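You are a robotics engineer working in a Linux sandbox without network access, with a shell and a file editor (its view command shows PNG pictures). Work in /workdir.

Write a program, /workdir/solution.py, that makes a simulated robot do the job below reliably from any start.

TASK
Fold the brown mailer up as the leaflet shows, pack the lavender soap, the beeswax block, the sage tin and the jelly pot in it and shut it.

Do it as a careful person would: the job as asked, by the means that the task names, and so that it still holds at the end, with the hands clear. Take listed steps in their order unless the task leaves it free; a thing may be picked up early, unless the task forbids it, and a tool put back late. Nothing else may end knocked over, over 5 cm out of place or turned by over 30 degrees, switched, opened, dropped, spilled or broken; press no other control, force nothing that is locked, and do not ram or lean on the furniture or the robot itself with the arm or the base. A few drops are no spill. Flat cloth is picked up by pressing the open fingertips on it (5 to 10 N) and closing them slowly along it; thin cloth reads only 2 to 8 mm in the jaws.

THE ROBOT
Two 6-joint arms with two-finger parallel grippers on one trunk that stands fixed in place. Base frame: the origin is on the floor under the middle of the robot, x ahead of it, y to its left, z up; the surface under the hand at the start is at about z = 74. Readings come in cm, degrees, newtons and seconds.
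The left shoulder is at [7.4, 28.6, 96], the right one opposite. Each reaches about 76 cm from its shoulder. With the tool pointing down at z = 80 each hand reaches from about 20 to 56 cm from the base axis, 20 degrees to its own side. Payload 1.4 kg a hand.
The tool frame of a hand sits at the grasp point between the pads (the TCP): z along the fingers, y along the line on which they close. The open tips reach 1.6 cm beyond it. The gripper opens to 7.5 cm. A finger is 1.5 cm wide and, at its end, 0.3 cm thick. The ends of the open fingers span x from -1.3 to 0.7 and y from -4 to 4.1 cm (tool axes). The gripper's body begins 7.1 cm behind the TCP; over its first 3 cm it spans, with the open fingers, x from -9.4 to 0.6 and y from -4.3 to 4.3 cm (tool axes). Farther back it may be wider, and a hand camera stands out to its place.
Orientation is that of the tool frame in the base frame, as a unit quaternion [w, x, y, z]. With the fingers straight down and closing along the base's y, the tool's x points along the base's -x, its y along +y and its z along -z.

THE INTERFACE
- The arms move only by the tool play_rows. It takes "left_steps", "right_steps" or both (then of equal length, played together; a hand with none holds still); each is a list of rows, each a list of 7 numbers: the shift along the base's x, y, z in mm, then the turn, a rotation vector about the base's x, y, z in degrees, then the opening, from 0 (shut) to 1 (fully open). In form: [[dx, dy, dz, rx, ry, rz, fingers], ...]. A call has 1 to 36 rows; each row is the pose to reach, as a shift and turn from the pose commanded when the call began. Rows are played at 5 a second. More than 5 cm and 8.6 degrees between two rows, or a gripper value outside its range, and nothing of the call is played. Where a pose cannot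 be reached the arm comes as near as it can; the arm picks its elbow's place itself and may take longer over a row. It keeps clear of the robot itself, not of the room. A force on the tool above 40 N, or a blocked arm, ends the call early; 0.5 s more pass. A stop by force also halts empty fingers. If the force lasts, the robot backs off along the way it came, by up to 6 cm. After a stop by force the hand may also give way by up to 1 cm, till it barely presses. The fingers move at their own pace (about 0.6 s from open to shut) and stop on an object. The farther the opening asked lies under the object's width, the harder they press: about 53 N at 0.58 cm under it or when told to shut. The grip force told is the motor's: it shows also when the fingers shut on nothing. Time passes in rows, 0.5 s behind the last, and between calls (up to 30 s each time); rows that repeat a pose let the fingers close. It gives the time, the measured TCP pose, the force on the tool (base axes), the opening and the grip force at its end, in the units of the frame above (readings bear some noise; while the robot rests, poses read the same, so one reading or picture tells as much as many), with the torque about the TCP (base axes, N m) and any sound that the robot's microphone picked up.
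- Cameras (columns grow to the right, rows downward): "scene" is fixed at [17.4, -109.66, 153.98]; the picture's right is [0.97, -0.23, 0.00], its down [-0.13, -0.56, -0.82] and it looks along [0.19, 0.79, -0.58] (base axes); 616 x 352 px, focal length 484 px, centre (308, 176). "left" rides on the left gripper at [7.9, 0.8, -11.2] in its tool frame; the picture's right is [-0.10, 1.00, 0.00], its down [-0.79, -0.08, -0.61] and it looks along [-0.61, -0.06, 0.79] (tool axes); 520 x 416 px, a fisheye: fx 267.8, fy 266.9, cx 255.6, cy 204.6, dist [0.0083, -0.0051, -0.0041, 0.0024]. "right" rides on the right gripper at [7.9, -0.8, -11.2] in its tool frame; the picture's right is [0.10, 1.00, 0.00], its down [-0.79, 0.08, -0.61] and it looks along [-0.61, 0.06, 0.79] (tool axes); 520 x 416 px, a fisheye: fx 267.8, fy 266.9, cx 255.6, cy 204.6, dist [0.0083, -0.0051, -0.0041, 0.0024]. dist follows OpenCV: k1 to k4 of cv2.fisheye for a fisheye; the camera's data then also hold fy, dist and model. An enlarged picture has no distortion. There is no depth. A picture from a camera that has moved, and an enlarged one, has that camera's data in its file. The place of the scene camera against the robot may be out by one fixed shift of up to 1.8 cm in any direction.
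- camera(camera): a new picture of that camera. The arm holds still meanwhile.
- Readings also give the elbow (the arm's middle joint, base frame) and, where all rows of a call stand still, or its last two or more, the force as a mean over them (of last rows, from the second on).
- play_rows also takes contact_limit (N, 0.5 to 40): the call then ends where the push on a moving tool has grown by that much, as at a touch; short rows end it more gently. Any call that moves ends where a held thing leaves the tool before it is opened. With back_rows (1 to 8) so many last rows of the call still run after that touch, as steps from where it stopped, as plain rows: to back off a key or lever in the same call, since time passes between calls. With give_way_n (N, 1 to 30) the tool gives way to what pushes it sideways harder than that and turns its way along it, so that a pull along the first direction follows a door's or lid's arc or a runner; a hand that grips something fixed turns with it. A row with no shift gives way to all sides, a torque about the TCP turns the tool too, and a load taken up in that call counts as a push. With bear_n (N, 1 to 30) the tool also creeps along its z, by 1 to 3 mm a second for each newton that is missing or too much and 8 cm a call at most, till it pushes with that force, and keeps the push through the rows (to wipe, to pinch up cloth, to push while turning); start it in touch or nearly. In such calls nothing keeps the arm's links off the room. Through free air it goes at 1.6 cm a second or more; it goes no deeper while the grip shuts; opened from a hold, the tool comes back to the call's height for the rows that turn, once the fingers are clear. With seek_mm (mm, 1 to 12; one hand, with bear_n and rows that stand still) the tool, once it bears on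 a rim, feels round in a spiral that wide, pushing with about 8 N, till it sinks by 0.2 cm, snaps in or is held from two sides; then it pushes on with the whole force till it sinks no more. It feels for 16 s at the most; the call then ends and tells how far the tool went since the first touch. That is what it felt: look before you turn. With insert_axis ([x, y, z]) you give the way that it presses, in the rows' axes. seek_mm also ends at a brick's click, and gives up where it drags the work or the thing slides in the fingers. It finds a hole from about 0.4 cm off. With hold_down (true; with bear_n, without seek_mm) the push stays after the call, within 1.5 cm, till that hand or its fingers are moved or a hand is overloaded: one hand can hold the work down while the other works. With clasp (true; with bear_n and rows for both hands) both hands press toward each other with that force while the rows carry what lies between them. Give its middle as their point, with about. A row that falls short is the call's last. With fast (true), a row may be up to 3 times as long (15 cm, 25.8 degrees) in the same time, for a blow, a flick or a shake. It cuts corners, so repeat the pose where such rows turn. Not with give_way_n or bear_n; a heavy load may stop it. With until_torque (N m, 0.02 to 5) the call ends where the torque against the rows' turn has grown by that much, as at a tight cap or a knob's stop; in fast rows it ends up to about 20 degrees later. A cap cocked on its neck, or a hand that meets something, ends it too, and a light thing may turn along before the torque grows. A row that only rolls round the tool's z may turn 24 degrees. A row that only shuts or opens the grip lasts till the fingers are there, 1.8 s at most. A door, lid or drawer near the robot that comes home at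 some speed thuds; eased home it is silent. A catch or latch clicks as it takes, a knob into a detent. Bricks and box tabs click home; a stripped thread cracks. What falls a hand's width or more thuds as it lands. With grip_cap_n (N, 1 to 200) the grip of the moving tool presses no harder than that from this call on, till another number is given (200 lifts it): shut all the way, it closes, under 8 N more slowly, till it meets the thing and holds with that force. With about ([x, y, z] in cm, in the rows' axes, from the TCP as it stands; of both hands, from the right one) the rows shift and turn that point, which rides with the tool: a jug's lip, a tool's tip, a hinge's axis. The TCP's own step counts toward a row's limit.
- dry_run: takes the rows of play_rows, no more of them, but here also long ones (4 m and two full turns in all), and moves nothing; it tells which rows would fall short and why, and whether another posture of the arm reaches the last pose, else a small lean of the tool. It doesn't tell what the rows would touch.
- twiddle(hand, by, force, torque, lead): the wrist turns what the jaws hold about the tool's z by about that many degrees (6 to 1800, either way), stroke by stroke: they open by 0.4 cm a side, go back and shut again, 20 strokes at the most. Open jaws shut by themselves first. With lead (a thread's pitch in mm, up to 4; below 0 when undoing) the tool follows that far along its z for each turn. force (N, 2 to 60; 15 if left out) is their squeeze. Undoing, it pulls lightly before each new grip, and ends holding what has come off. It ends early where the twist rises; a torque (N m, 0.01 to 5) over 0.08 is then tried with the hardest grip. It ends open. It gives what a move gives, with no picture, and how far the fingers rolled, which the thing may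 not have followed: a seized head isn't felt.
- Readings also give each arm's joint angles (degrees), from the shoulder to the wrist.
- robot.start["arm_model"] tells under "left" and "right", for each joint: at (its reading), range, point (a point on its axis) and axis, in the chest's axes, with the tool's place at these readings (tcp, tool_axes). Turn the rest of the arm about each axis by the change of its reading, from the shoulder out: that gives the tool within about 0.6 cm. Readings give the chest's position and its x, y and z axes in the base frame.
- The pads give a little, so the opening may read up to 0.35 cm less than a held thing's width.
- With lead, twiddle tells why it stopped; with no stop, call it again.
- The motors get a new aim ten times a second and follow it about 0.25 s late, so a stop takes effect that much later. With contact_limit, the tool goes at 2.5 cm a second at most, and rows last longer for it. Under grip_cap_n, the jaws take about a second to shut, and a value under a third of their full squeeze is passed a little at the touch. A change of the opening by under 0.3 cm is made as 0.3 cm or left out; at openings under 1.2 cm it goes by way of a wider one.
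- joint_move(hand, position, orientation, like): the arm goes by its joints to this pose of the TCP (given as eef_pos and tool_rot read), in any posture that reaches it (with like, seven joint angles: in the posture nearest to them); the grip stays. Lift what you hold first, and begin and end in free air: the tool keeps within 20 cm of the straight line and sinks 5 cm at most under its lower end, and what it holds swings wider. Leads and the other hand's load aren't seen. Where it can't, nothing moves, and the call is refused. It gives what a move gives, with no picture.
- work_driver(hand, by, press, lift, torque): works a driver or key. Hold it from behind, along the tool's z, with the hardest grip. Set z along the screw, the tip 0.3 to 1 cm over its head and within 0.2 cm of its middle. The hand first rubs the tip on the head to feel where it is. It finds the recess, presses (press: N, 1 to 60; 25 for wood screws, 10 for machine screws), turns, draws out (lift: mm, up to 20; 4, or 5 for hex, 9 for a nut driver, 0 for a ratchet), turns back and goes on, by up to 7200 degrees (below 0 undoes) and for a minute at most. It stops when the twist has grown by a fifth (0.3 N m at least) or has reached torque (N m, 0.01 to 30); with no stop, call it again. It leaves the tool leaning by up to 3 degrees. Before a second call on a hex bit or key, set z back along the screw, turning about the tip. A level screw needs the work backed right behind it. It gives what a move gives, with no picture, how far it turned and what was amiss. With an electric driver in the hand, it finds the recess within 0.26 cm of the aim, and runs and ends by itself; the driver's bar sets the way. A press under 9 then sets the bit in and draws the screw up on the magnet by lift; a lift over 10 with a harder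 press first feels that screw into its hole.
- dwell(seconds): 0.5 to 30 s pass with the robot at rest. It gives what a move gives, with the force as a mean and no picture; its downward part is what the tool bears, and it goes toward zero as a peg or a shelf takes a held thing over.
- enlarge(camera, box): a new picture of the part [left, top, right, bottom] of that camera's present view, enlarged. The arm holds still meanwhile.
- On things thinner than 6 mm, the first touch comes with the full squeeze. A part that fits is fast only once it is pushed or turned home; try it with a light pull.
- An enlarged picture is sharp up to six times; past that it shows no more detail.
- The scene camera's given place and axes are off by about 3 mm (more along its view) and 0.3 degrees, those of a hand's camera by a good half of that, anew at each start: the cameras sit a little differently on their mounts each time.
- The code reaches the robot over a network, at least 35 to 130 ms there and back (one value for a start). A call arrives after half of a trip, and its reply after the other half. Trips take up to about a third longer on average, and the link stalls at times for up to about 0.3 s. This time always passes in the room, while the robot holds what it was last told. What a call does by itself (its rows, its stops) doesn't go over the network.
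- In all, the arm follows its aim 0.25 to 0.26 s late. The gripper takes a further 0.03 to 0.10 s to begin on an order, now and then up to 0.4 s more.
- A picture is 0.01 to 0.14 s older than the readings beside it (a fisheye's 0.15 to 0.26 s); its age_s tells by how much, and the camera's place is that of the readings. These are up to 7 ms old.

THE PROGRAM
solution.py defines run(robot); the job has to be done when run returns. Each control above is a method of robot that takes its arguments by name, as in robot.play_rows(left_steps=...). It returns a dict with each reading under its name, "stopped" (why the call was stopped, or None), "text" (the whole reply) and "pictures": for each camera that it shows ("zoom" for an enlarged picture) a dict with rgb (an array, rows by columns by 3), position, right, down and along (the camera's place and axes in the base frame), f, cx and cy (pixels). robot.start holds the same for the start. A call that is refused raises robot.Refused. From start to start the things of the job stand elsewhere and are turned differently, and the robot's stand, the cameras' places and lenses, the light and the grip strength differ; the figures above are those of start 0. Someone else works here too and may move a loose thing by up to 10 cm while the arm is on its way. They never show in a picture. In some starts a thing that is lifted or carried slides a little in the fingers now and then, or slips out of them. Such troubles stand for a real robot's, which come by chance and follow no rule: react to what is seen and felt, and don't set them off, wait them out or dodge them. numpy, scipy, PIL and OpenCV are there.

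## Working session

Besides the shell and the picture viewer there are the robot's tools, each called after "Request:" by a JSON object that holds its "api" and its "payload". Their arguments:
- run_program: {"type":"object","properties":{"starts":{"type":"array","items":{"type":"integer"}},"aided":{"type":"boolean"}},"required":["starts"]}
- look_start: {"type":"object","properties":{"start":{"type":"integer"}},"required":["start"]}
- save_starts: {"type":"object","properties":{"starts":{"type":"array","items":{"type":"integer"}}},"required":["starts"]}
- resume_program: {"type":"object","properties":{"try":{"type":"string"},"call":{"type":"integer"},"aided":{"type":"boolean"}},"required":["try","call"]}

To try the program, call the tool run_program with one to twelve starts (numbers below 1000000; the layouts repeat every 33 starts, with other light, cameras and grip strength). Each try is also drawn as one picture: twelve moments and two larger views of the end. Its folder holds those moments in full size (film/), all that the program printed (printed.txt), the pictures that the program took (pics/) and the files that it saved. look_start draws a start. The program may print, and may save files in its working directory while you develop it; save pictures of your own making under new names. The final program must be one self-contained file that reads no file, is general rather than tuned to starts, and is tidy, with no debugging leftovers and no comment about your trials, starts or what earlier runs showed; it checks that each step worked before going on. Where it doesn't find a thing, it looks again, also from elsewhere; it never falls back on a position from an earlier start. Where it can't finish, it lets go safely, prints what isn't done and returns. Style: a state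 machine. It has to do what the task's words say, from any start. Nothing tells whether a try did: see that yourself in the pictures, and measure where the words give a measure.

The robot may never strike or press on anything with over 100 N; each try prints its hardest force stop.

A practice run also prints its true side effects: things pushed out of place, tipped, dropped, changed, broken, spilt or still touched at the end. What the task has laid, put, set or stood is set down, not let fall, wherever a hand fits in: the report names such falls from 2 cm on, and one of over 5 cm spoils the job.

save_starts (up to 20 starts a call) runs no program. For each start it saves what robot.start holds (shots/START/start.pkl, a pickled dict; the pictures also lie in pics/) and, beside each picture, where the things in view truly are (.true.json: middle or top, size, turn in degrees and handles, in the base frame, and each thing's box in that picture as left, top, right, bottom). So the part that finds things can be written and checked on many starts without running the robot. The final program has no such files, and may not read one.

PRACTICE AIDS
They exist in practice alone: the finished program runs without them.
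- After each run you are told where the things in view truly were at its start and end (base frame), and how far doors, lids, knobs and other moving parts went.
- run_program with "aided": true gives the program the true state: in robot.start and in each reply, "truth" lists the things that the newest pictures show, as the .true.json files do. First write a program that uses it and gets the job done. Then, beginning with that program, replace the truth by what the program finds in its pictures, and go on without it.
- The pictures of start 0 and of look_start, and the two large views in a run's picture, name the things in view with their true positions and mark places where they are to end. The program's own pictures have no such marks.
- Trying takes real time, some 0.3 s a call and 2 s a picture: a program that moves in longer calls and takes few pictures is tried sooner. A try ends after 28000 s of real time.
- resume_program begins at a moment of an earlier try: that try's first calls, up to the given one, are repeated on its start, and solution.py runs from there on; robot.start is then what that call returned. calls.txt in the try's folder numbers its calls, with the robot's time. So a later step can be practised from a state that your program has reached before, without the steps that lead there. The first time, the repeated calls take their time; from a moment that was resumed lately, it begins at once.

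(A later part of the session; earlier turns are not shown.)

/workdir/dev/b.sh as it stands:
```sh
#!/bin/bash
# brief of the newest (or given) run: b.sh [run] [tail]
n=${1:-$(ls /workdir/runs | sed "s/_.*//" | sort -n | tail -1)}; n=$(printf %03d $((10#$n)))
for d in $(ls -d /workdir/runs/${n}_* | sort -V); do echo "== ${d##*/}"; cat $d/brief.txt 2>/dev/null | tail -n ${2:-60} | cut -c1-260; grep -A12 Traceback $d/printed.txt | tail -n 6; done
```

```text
truly, at the start (base frame, cm): brown mailer middle [45.9, -11.4, 74.1], turned -58.0 degrees; lavender soap middle [60.3, -34.1, 75.2], turned -179.0 degrees; brown mailer inside top [46.2, -11.2, 74.3], turned -58.0 degrees; beeswax block middle [52.3, 19.6, 75.0], turned -169.0 degrees; sage tin middle [36.7, 20.5, 75.2], turned 5.0 degrees; jelly pot middle [46.7, -43.0, 75.9], turned -78.0 degrees; brown mailer left inner wall middle [35.2, 5.4, 74.1], turned to 0.0 degrees (shut 90.0, open 0.0); brown mailer left wall top middle [37.0, 2.5, 74.1], turned to 0.0 degrees (shut 90.0, open 0.0); brown mailer left front ear middle [31.6, -6.0, 74.1], turned to -0.0 degrees (shut 90.0, open 0.0); brown mailer front wall middle [38.1, -16.4, 74.1], turned to 0.0 degrees (shut 90.0, open 0.0); brown mailer left outer wall middle [38.9, -0.4, 74.1], turned to 0.0 degrees (shut 90.0, open 0.0); brown mailer right front ear middle [44.7, -26.6, 74.1], turned to -0.0 degrees (shut 90.0, open 0.0); brown mailer left back ear middle [47.1, 3.9, 74.1], turned to 0.0 degrees (shut 90.0, open 0.0); brown mailer right outer wall middle [52.9, -22.3, 74.1], turned to 0.0 degrees (shut 90.0, open 0.0); brown mailer right wall top middle [54.8, -25.3, 74.1], turned to 0.0 degrees (shut 90.0, open 0.0); brown mailer right inner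 wall middle [56.6, -28.2, 74.1], turned to 0.0 degrees (shut 90.0, open 0.0)
truly, at the end (base frame, cm): brown mailer middle [40.4, -0.7, 74.1], turned -91.0 degrees; lavender soap middle [39.3, 4.6, 75.5], turned 177.0 degrees; brown mailer inside top [40.8, -0.7, 74.3], turned -91.0 degrees; beeswax block middle [40.1, -0.5, 75.3], turned 177.0 degrees; sage tin middle [37.9, -5.4, 75.5], turned -42.0 degrees; brown mailer right wall top middle [40.2, -10.2, 80.5], turned to 85.2 degrees (shut 90.0, open 0.0); brown mailer left wall top middle [40.6, 8.8, 80.4], turned to 93.0 degrees (shut 90.0, open 0.0); brown mailer right outer wall middle [40.2, -10.6, 77.3], turned to 89.6 degrees (shut 90.0, open 0.0); brown mailer right inner wall middle [40.2, -9.9, 77.4], turned to 94.1 degrees (shut 90.0, open 0.0); brown mailer left outer wall middle [40.6, 9.1, 77.3], turned to 89.6 degrees (shut 90.0, open 0.0); brown mailer left inner wall middle [40.6, 8.4, 77.3], turned to 86.4 degrees (shut 90.0, open 0.0); brown mailer left lid wing middle [40.6, 7.8, 77.9], turned to 93.5 degrees (shut 90.0, open 0.0); brown mailer lid middle [40.4, -0.7, 80.2], turned to 91.0 degrees (shut 90.0, open 0.0); brown mailer front wall middle [34.2, -0.6, 77.3], turned to 89.2 degrees (shut 90.0, open 0.0); brown mailer tuck flap middle [34.5, -0.6, 77.2], turned to 88.6 degrees (shut 90.0, open 0.0)
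truly, parts that move: brown mailer left inner wall turns from 90 (shut) to 0 (open) degrees: 0 at the start, 0 to 109.3 on the way, 86.4 at the end; brown mailer left wall top turns from 90 (shut) to 0 (open) degrees: 0 at the start, 0 to 94.2 on the way, 93 at the end; brown mailer left front ear turns from 90 (shut) to 0 (open) degrees: -0 at the start, -27.8 to 150.3 on the way, 89.5 at the end; brown mailer front wall turns from 90 (shut) to 0 (open) degrees: 0 at the start, 0 to 148.1 on the way, 89.2 at the end; brown mailer left outer wall turns from 90 (shut) to 0 (open) degrees: 0 at the start, -2.1 to 90.4 on the way, 89.6 at the end; brown mailer right front ear turns from 90 (shut) to 0 (open) degrees: -0 at the start, -27.8 to 170.1 on the way, 89.7 at the end; brown mailer left back ear turns from 90 (shut) to 0 (open) degrees: 0 at the start, -18.5 to 150 on the way, 89.5 at the end; brown mailer right outer wall turns from 90 (shut) to 0 (open) degrees: 0 at the start, -0.8 to 90.3 on the way, 89.6 at the end
pack: the jelly pot is not where it was

start 85: the program ran to its end; ended at 1710 s after 744 calls; force stops 0; side effects: none; picture: runs/098_start85/film.png
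truly, at the start (base frame, cm): brown mailer middle [40.9, -0.1, 74.1], turned -78.0 degrees; lavender soap middle [65.9, -16.1, 75.2], turned 107.0 degrees; brown mailer inside top [41.3, 0.0, 74.3], turned -78.0 degrees; beeswax block middle [47.1, 25.3, 75.0], turned -85.0 degrees; sage tin middle [28.6, 29.9, 75.2], turned -16.0 degrees; jelly pot middle [45.6, -27.7, 75.9], turned -34.0 degrees; brown mailer left inner wall middle [36.7, 19.4, 74.1], turned to 0.0 degrees (shut 90.0, open 0.0); brown mailer left wall top middle [37.5, 16.0, 74.1], turned to 0.0 degrees (shut 90.0, open 0.0); brown mailer left outer wall middle [38.2, 12.6, 74.1], turned to 0.0 degrees (shut 90.0, open 0.0); brown mailer left front ear middle [29.4, 10.0, 74.1], turned to -0.0 degrees (shut 90.0, open 0.0); brown mailer left back ear middle [47.3, 13.8, 74.1], turned to 0.0 degrees (shut 90.0, open 0.0); brown mailer right front ear middle [34.4, -14.0, 74.1], turned to -0.0 degrees (shut 90.0, open 0.0); brown mailer left lid wing middle [56.7, 14.6, 74.1], turned to 0.0 degrees (shut 90.0, open 0.0); brown mailer front wall middle [31.8, -2.0, 74.1], turned to 0.0 degrees (shut 90.0, open 0.0); brown mailer right outer wall middle [43.6, -12.8, 74.1], turned to 0.0 degrees (shut 90.0, open 0.0); brown mailer right wall top middle [44.3, -16.2, 74.1], turned to 0.0 degrees (shut 90.0, open 0.0)
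truly, at the end (base frame, cm): brown mailer middle [40.6, -0.7, 74.1], turned -92.0 degrees; lavender soap middle [72.4, -14.3, 75.2], turned 107.0 degrees; brown mailer inside top [41.0, -0.8, 74.3], turned -92.0 degrees; beeswax block middle [46.9, 35.5, 75.0], turned 10.0 degrees; sage tin middle [38.1, -5.5, 75.5], turned 55.0 degrees; jelly pot middle [43.1, -6.5, 76.2], turned 128.0 degrees; brown mailer right lid wing middle [44.5, -9.3, 86.6], turned to 95.6 degrees (shut 90.0, open 0.0); brown mailer tuck flap middle [47.4, -0.9, 95.2], turned to 0.0 degrees (shut 90.0, open 0.0); brown mailer right wall top middle [40.4, -10.3, 80.4], turned to 91.5 degrees (shut 90.0, open 0.0); brown mailer lid middle [47.1, -0.9, 86.4], turned to -1.3 degrees (shut 90.0, open 0.0); brown mailer right inner wall middle [40.4, -9.9, 77.3], turned to 87.9 degrees (shut 90.0, open 0.0); brown mailer right outer wall middle [40.4, -10.6, 77.3], turned to 89.6 degrees (shut 90.0, open 0.0); brown mailer right back ear middle [43.8, -10.4, 77.2], turned to 89.5 degrees (shut 90.0, open 0.0); brown mailer left lid wing middle [45.0, 7.6, 86.6], turned to 96.2 degrees (shut 90.0, open 0.0); brown mailer front wall middle [34.5, -0.6, 77.3], turned to 89.5 degrees (shut 90.0, open 0.0); brown mailer back wall middle [46.8, -0.9, 77.3], turned to 89.3 degrees (shut 90.0, open 0.0)
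truly, parts that move: brown mailer left inner wall turns from 90 (shut) to 0 (open) degrees: 0 at the start, 0 to 110.6 on the way, 86.6 at the end; brown mailer left wall top turns from 90 (shut) to 0 (open) degrees: 0 at the start, 0 to 93.7 on the way, 92.8 at the end; brown mailer left outer wall turns from 90 (shut) to 0 (open) degrees: 0 at the start, 0 to 90.4 on the way, 89.6 at the end; brown mailer left front ear turns from 90 (shut) to 0 (open) degrees: -0 at the start, -27.8 to 153.2 on the way, 89.5 at the end; brown mailer left back ear turns from 90 (shut) to 0 (open) degrees: 0 at the start, -24.1 to 154.4 on the way, 89.5 at the end; brown mailer right front ear turns from 90 (shut) to 0 (open) degrees: -0 at the start, -27.8 to 165.2 on the way, 89.6 at the end; brown mailer left lid wing turns from 90 (shut) to 0 (open) degrees: 0 at the start, 0 to 160.5 on the way, 96.2 at the end; brown mailer front wall turns from 90 (shut) to 0 (open) degrees: 0 at the start, 0 to 148.2 on the way, 89.5 at the end
pack: the lavender soap is not in the fingers
pack: the lavender soap is not in the fingers
pack: no hand can carry the lavender soap
pack: no hand can carry the lavender soap

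start 86: the program ran to its end; ended at 1963 s after 889 calls; force stops 0; side effects: none; picture: runs/098_start86/film.png
truly, at the start (base frame, cm): brown mailer middle [38.3, -3.9, 74.1], turned -80.0 degrees; lavender soap middle [63.2, -33.5, 75.2], turned -49.0 degrees; brown mailer inside top [38.7, -3.8, 74.3], turned -80.0 degrees; beeswax block middle [42.6, 20.0, 75.0], turned 148.0 degrees; sage tin middle [62.8, 19.5, 75.2], turned -131.0 degrees; jelly pot middle [54.3, -28.9, 75.9], turned 155.0 degrees; brown mailer left wall top middle [35.3, 12.3, 74.1], turned to 0.0 degrees (shut 90.0, open 0.0); brown mailer left inner wall middle [34.7, 15.7, 74.1], turned to 0.0 degrees (shut 90.0, open 0.0); brown mailer left outer wall middle [35.9, 8.9, 74.1], turned to 0.0 degrees (shut 90.0, open 0.0); brown mailer left front ear middle [27.0, 6.5, 74.1], turned to -0.0 degrees (shut 90.0, open 0.0); brown mailer left back ear middle [45.1, 9.8, 74.1], turned to 0.0 degrees (shut 90.0, open 0.0); brown mailer front wall middle [29.2, -5.6, 74.1], turned to 0.0 degrees (shut 90.0, open 0.0); brown mailer back wall middle [47.4, -2.2, 74.1], turned to -0.0 degrees (shut 90.0, open 0.0); brown mailer left lid wing middle [54.5, 10.3, 74.1], turned to 0.0 degrees (shut 90.0, open 0.0); brown mailer lid middle [56.4, -0.6, 74.1], turned to -0.0 degrees (shut 90.0, open 0.0); brown mailer right inner wall middle [41.9, -23.5, 74.1], turned to 0.0 degrees (shut 90.0, open 0.0)
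truly, at the end (base frame, cm): brown mailer middle [41.8, -1.4, 74.1], turned -91.0 degrees; brown mailer right wall top middle [41.7, -10.9, 80.4], turned to 93.8 degrees (shut 90.0, open 0.0); brown mailer left wall top middle [42.0, 8.2, 80.5], turned to 89.8 degrees (shut 90.0, open 0.0); brown mailer right outer wall middle [41.7, -11.2, 77.3], turned to 89.6 degrees (shut 90.0, open 0.0); brown mailer right inner wall middle [41.7, -10.5, 77.3], turned to 85.5 degrees (shut 90.0, open 0.0); brown mailer left outer wall middle [42.0, 8.5, 77.3], turned to 89.6 degrees (shut 90.0, open 0.0); brown mailer left inner wall middle [42.0, 7.8, 77.4], turned to 89.6 degrees (shut 90.0, open 0.0); brown mailer left lid wing middle [42.0, 7.0, 77.9], turned to 98.5 degrees (shut 90.0, open 0.0); brown mailer lid middle [41.9, -1.4, 80.2], turned to 91.4 degrees (shut 90.0, open 0.0); brown mailer front wall middle [35.6, -1.3, 77.3], turned to 89.4 degrees (shut 90.0, open 0.0); brown mailer back wall middle [47.9, -1.5, 77.3], turned to 90.8 degrees (shut 90.0, open 0.0)
truly, parts that move: brown mailer left wall top turns from 90 (shut) to 0 (open) degrees: 0 at the start, 0 to 90.6 on the way, 89.8 at the end; brown mailer left inner wall turns from 90 (shut) to 0 (open) degrees: 0 at the start, 0 to 109.1 on the way, 89.6 at the end; brown mailer left outer wall turns from 90 (shut) to 0 (open) degrees: 0 at the start, -2.2 to 90.4 on the way, 89.6 at the end; brown mailer left front ear turns from 90 (shut) to 0 (open) degrees: -0 at the start, -27.8 to 153 on the way, 89.5 at the end; brown mailer left back ear turns from 90 (shut) to 0 (open) degrees: 0 at the start, -24.6 to 158.8 on the way, 89.6 at the end; brown mailer front wall turns from 90 (shut) to 0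 (open) degrees: 0 at the start, 0 to 148.1 on the way, 89.4 at the end; brown mailer back wall turns from 90 (shut) to 0 (open) degrees: -0 at the start, -0.1 to 91.2 on the way, 90.8 at the end; brown mailer left lid wing turns from 90 (shut) to 0 (open) degrees: 0 at the start, -10.2 to 164.3 on the way, 98.5 at the end

start 91: the program ran to its end; ended at 269 s after 124 calls; force stops 0; side effects: none; picture: runs/098_start91/film.png
truly, at the start (base frame, cm): brown mailer middle [35.8, 16.1, 74.1], turned 155.0 degrees; lavender soap middle [25.7, -20.8, 75.2], turned -154.0 degrees; brown mailer inside top [35.6, 15.8, 74.3], turned 155.0 degrees; beeswax block middle [48.9, 40.5, 75.0], turned -29.0 degrees; sage tin middle [27.0, 44.1, 75.2], turned 19.0 degrees; jelly pot middle [34.2, -26.7, 75.9], turned 68.0 degrees; brown mailer lid middle [28.1, -0.6, 74.1], turned to -0.0 degrees (shut 90.0, open 0.0); brown mailer tuck flap middle [24.4, -8.6, 74.1], turned to -0.0 degrees (shut 90.0, open 0.0); brown mailer back wall middle [31.9, 7.7, 74.1], turned to -0.0 degrees (shut 90.0, open 0.0); brown mailer right lid wing middle [18.0, 3.9, 74.1], turned to 0.0 degrees (shut 90.0, open 0.0); brown mailer left lid wing middle [38.0, -5.3, 74.1], turned to 0.0 degrees (shut 90.0, open 0.0); brown mailer right back ear middle [20.8, 13.0, 74.1], turned to 0.0 degrees (shut 90.0, open 0.0); brown mailer right front ear middle [28.6, 29.6, 74.1], turned to -0.0 degrees (shut 90.0, open 0.0); brown mailer left back ear middle [43.1, 2.7, 74.1], turned to 0.0 degrees (shut 90.0, open 0.0); brown mailer front wall middle [39.7, 24.5, 74.1], turned to 0.0 degrees (shut 90.0, open 0.0); brown mailer right outer wall middle [24.0, 21.6,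 74.1], turned to -0.0 degrees (shut 90.0, open 0.0)
truly, at the end (base frame, cm): brown mailer middle [31.6, 6.9, 74.2], turned 170.0 degrees; lavender soap middle [24.6, -24.7, 75.2], turned 170.0 degrees; brown mailer inside top [31.5, 6.5, 74.3], turned 170.0 degrees; beeswax block middle [48.9, 40.5, 75.0], turned -29.0 degrees; sage tin middle [27.0, 44.1, 75.2], turned 19.0 degrees; jelly pot middle [34.2, -26.7, 75.9], turned 68.0 degrees; brown mailer tuck flap middle [26.9, -19.9, 74.2], turned to 0.0 degrees (shut 90.0, open 0.0); brown mailer front wall middle [33.2, 16.0, 74.2], turned to 0.0 degrees (shut 90.0, open 0.0); brown mailer right front ear middle [21.1, 18.1, 74.2], turned to 0.0 degrees (shut 90.0, open 0.0); brown mailer left lid wing middle [39.2, -13.3, 74.2], turned to 0.0 degrees (shut 90.0, open 0.0); brown mailer lid middle [28.4, -11.3, 74.1], turned to 0.0 degrees (shut 90.0, open 0.0); brown mailer left front ear middle [45.2, 13.8, 74.2], turned to 0.0 degrees (shut 90.0, open 0.0); brown mailer right outer wall middle [18.8, 9.2, 74.2], turned to 0.0 degrees (shut 90.0, open 0.0); brown mailer right lid wing middle [17.5, -9.4, 74.2], turned to 0.0 degrees (shut 90.0, open 0.0); brown mailer right wall top middle [15.3, 9.8, 74.2], turned to -0.0 degrees (shut 90.0, open 0.0); brown mailer right inner wall middle [12.0, 10.4, 74.2], turned to -0.0 degrees (shut 90.0, open 0.0)
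truly, parts that move: brown mailer lid turns from 90 (shut) to 0 (open) degrees: -0 at the start, -0 to -0 on the way, 0 at the end; brown mailer tuck flap turns from 90 (shut) to 0 (open) degrees: -0 at the start, -0 to -0 on the way, 0 at the end; brown mailer back wall turns from 90 (shut) to 0 (open) degrees: -0 at the start, -0 to -0 on the way, -0 at the end; brown mailer right lid wing turns from 90 (shut) to 0 (open) degrees: 0 at the start, 0 to 0 on the way, 0 at the end; brown mailer left lid wing turns from 90 (shut) to 0 (open) degrees: 0 at the start, 0 to 0 on the way, 0 at the end; brown mailer right back ear turns from 90 (shut) to 0 (open) degrees: 0 at the start, 0 to 0 on the way, 0 at the end; brown mailer right front ear turns from 90 (shut) to 0 (open) degrees: -0 at the start, -0 to -0 on the way, 0 at the end; brown mailer left back ear turns from 90 (shut) to 0 (open) degrees: 0 at the start, 0 to 0 on the way, 0 at the end
Not done: turn, clear, back_wall, front_wall, ears, side_walls, wings, pack, tuck, shut

start 92: the program ran to its end; ended at 1909 s after 904 calls; force stops 0; side effects: none; picture: runs/098_start92/film.png
truly, at the start (base frame, cm): brown mailer middle [42.7, 3.5, 74.1], turned -118.0 degrees; lavender soap middle [61.7, -20.2, 75.2], turned 170.0 degrees; brown mailer inside top [43.0, 3.3, 74.3], turned -118.0 degrees; beeswax block middle [41.5, 27.5, 75.0], turned 12.0 degrees; sage tin middle [57.8, 32.9, 75.2], turned 81.0 degrees; jelly pot middle [47.3, -32.5, 75.9], turned -141.0 degrees; brown mailer left front ear middle [40.3, 18.6, 74.1], turned to -0.0 degrees (shut 90.0, open 0.0); brown mailer front wall middle [34.5, 7.8, 74.1], turned to 0.0 degrees (shut 90.0, open 0.0);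 brown mailer left outer wall middle [48.8, 15.0, 74.1], turned to 0.0 degrees (shut 90.0, open 0.0); brown mailer left wall top middle [50.4, 18.1, 74.1], turned to 0.0 degrees (shut 90.0, open 0.0); brown mailer left inner wall middle [52.0, 21.1, 74.1], turned to 0.0 degrees (shut 90.0, open 0.0); brown mailer right front ear middle [28.9, -3.0, 74.1], turned to -0.0 degrees (shut 90.0, open 0.0); brown mailer left back ear middle [56.5, 10.1, 74.1], turned to 0.0 degrees (shut 90.0, open 0.0); brown mailer back wall middle [50.9, -0.8, 74.1], turned to -0.0 degrees (shut 90.0, open 0.0); brown mailer right outer wall middle [36.6, -8.0, 74.1], turned to 0.0 degrees (shut 90.0, open 0.0); brown mailer right wall top middle [35.0, -11.1, 74.1], turned to 0.0 degrees (shut 90.0, open 0.0)
truly, at the end (base frame, cm): brown mailer middle [39.6, 0.3, 74.1], turned -88.0 degrees; brown mailer left wall top middle [39.4, 9.8, 80.5], turned to 89.9 degrees (shut 90.0, open 0.0); brown mailer right wall top middle [39.9, -9.2, 80.5], turned to 87.5 degrees (shut 90.0, open 0.0); brown mailer left outer wall middle [39.3, 10.1, 77.3], turned to 89.6 degrees (shut 90.0, open 0.0); brown mailer right outer wall middle [39.9, -9.6, 77.3], turned to 89.6 degrees (shut 90.0, open 0.0); brown mailer left inner wall middle [39.4, 9.4, 77.4], turned to 89.5 degrees (shut 90.0, open 0.0); brown mailer right inner wall middle [39.9, -8.9, 77.4], turned to 91.9 degrees (shut 90.0, open 0.0); brown mailer left lid wing middle [39.4, 8.9, 77.9], turned to 92.7 degrees (shut 90.0, open 0.0); brown mailer lid middle [39.7, 0.3, 80.2], turned to 90.8 degrees (shut 90.0, open 0.0); brown mailer front wall middle [33.4, 0.1, 77.3], turned to 89.2 degrees (shut 90.0, open 0.0); brown mailer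 back wall middle [45.7, 0.5, 77.3], turned to 91.1 degrees (shut 90.0, open 0.0)
truly, parts that move: brown mailer left front ear turns from 90 (shut) to 0 (open) degrees: -0 at the start, -22 to 149.6 on the way, 89.5 at the end; brown mailer front wall turns from 90 (shut) to 0 (open) degrees: 0 at the start, 0 to 145.7 on the way, 89.2 at the end; brown mailer left outer wall turns from 90 (shut) to 0 (open) degrees: 0 at the start, 0 to 90.4 on the way, 89.6 at the end; brown mailer left wall top turns from 90 (shut) to 0 (open) degrees: 0 at the start, 0 to 91.1 on the way, 89.9 at the end; brown mailer left inner wall turns from 90 (shut) to 0 (open) degrees: 0 at the start, 0 to 110.3 on the way, 89.5 at the end; brown mailer right front ear turns from 90 (shut) to 0 (open) degrees: -0 at the start, -22 to 166.8 on the way, 89.6 at the end; brown mailer left back ear turns from 90 (shut) to 0 (open) degrees: 0 at the start, -17.2 to 146.9 on the way, 89.6 at the end; brown mailer back wall turns from 90 (shut) to 0 (open) degrees: -0 at the start, -0 to 91.2 on the way, 91.1 at the end
pack: the beeswax block is not where it was

start 94: the program ran to its end; ended at 1788 s after 800 calls; force stops 0; side effects: gift box lid is still touched; gift box flap is still touched; picture: runs/098_start94/film.png
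truly, at the start (base frame, cm): brown mailer middle [32.5, 0.7, 74.1], turned -106.0 degrees; lavender soap middle [49.4, -32.4, 75.2], turned -115.0 degrees; brown mailer inside top [32.9, 0.5, 74.3], turned -106.0 degrees; beeswax block middle [49.5, 25.7, 75.0], turned 119.0 degrees; sage tin middle [23.2, 34.0, 75.2], turned 112.0 degrees; jelly pot middle [65.0, -25.7, 75.9], turned -113.0 degrees; brown mailer right outer wall middle [28.8, -11.8, 74.1], turned to 0.0 degrees (shut 90.0, open 0.0); brown mailer right wall top middle [27.9, -15.2, 74.1], turned to 0.0 degrees (shut 90.0, open 0.0); brown mailer right back ear middle [37.9, -13.7, 74.1], turned to 0.0 degrees (shut 90.0, open 0.0); brown mailer right inner wall middle [26.9, -18.4, 74.1], turned to 0.0 degrees (shut 90.0, open 0.0); brown mailer right front ear middle [20.3, -8.5, 74.1], turned to -0.0 degrees (shut 90.0, open 0.0); brown mailer back wall middle [41.5, -2.0, 74.1], turned to -0.0 degrees (shut 90.0, open 0.0); brown mailer left front ear middle [27.2, 15.0, 74.1], turned to -0.0 degrees (shut 90.0, open 0.0); brown mailer right lid wing middle [47.2, -15.2, 74.1], turned to 0.0 degrees (shut 90.0, open 0.0); brown mailer front wall middle [23.6, 3.3, 74.1], turned to 0.0 degrees (shut 90.0, open 0.0); brown mailer left outer wall middle [36.2, 13.1, 74.1], turned to 0.0 degrees (shut 90.0, open 0.0)
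truly, at the end (base frame, cm): brown mailer middle [37.8, -16.1, 78.8], turned -71.0 degrees; lavender soap middle [33.8, -10.5, 76.8], turned -161.0 degrees; brown mailer inside top [38.1, -15.9, 79.0], turned -71.0 degrees; sage tin middle [34.5, -17.5, 80.5], turned 50.0 degrees; brown mailer tuck flap middle [37.6, -8.7, 91.7], turned to 172.0 degrees (shut 90.0, open 0.0); brown mailer lid middle [39.5, -9.4, 89.2], turned to 21.9 degrees (shut 90.0, open 0.0); brown mailer right lid wing middle [40.1, -17.6, 92.7], turned to 93.1 degrees (shut 90.0, open 0.0); brown mailer right wall top middle [39.5, -21.1, 88.9], turned to 92.4 degrees (shut 90.0, open 0.0); brown mailer left lid wing middle [35.1, -3.4, 84.5], turned to 93.7 degrees (shut 90.0, open 0.0); brown mailer back wall middle [43.0, -12.6, 81.6], turned to 90.1 degrees (shut 90.0, open 0.0); brown mailer right inner wall middle [39.9, -22.2, 86.0], turned to 87.0 degrees (shut 90.0, open 0.0); brown mailer right outer wall middle [40.1, -22.8, 86.4], turned to 89.6 degrees (shut 90.0, open 0.0); brown mailer front wall middle [31.4, -16.7, 81.6], turned to 89.6 degrees (shut 90.0, open 0.0); brown mailer left wall top middle [34.0, -5.3, 79.9], turned to 80.3 degrees (shut 90.0, open 0.0); brown mailer left inner wall middle [34.6, -7.0, 77.4], turned to 99.0 degrees (shut 90.0, open 0.0); brown mailer left outer wall middle [34.4, -6.5, 76.9], turned to 89.6 degrees (shut 90.0, open 0.0)
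truly, parts that move: brown mailer right outer wall turns from 90 (shut) to 0 (open) degrees: 0 at the start, 0 to 90.4 on the way, 89.6 at the end; brown mailer right wall top turns from 90 (shut) to 0 (open) degrees: 0 at the start, 0 to 93.8 on the way, 92.4 at the end; brown mailer right back ear turns from 90 (shut) to 0 (open) degrees: 0 at the start, -18.4 to 149.2 on the way, 89.6 at the end; brown mailer right inner wall turns from 90 (shut) to 0 (open) degrees: 0 at the start, 0 to 107 on the way, 87 at the end; brown mailer right front ear turns from 90 (shut) to 0 (open) degrees: -0 at the start, -27.8 to 160.9 on the way, 89.5 at the end; brown mailer back wall turns from 90 (shut) to 0 (open) degrees: -0 at the start, -0 to 91.2 on the way, 90.1 at the end; brown mailer left front ear turns from 90 (shut) to 0 (open) degrees: -0 at the start, -27.8 to 152.1 on the way, 89.6 at the end; brown mailer right lid wing turns from 90 (shut) to 0 (open) degrees: 0 at the start, -2.3 to 155.9 on the way, 93.1 at the end
shut: the mailer is not where it was
shut: not found: the mailer
```

```bash
cd /workdir/dev; ls src; wc -l src/*; ./b.sh 098 260 > /tmp/b098.txt; wc /tmp/b098.txt
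```

```text
a_geom.py
b_kin.py
c_fit.py
d_world.py
e_body.py
f_plan.py
g_things.py
h_look.py
i_hands.py
j_fold.py
k_pack.py
l_job.py
   195 src/a_geom.py
    94 src/b_kin.py
   228 src/c_fit.py
   253 src/d_world.py
   229 src/e_body.py
   341 src/f_plan.py
   139 src/g_things.py
   194 src/h_look.py
   320 src/i_hands.py
   463 src/j_fold.py
   140 src/k_pack.py
   358 src/l_job.py
  2954 total
  367  3145 16144 /tmp/b098.txt
```

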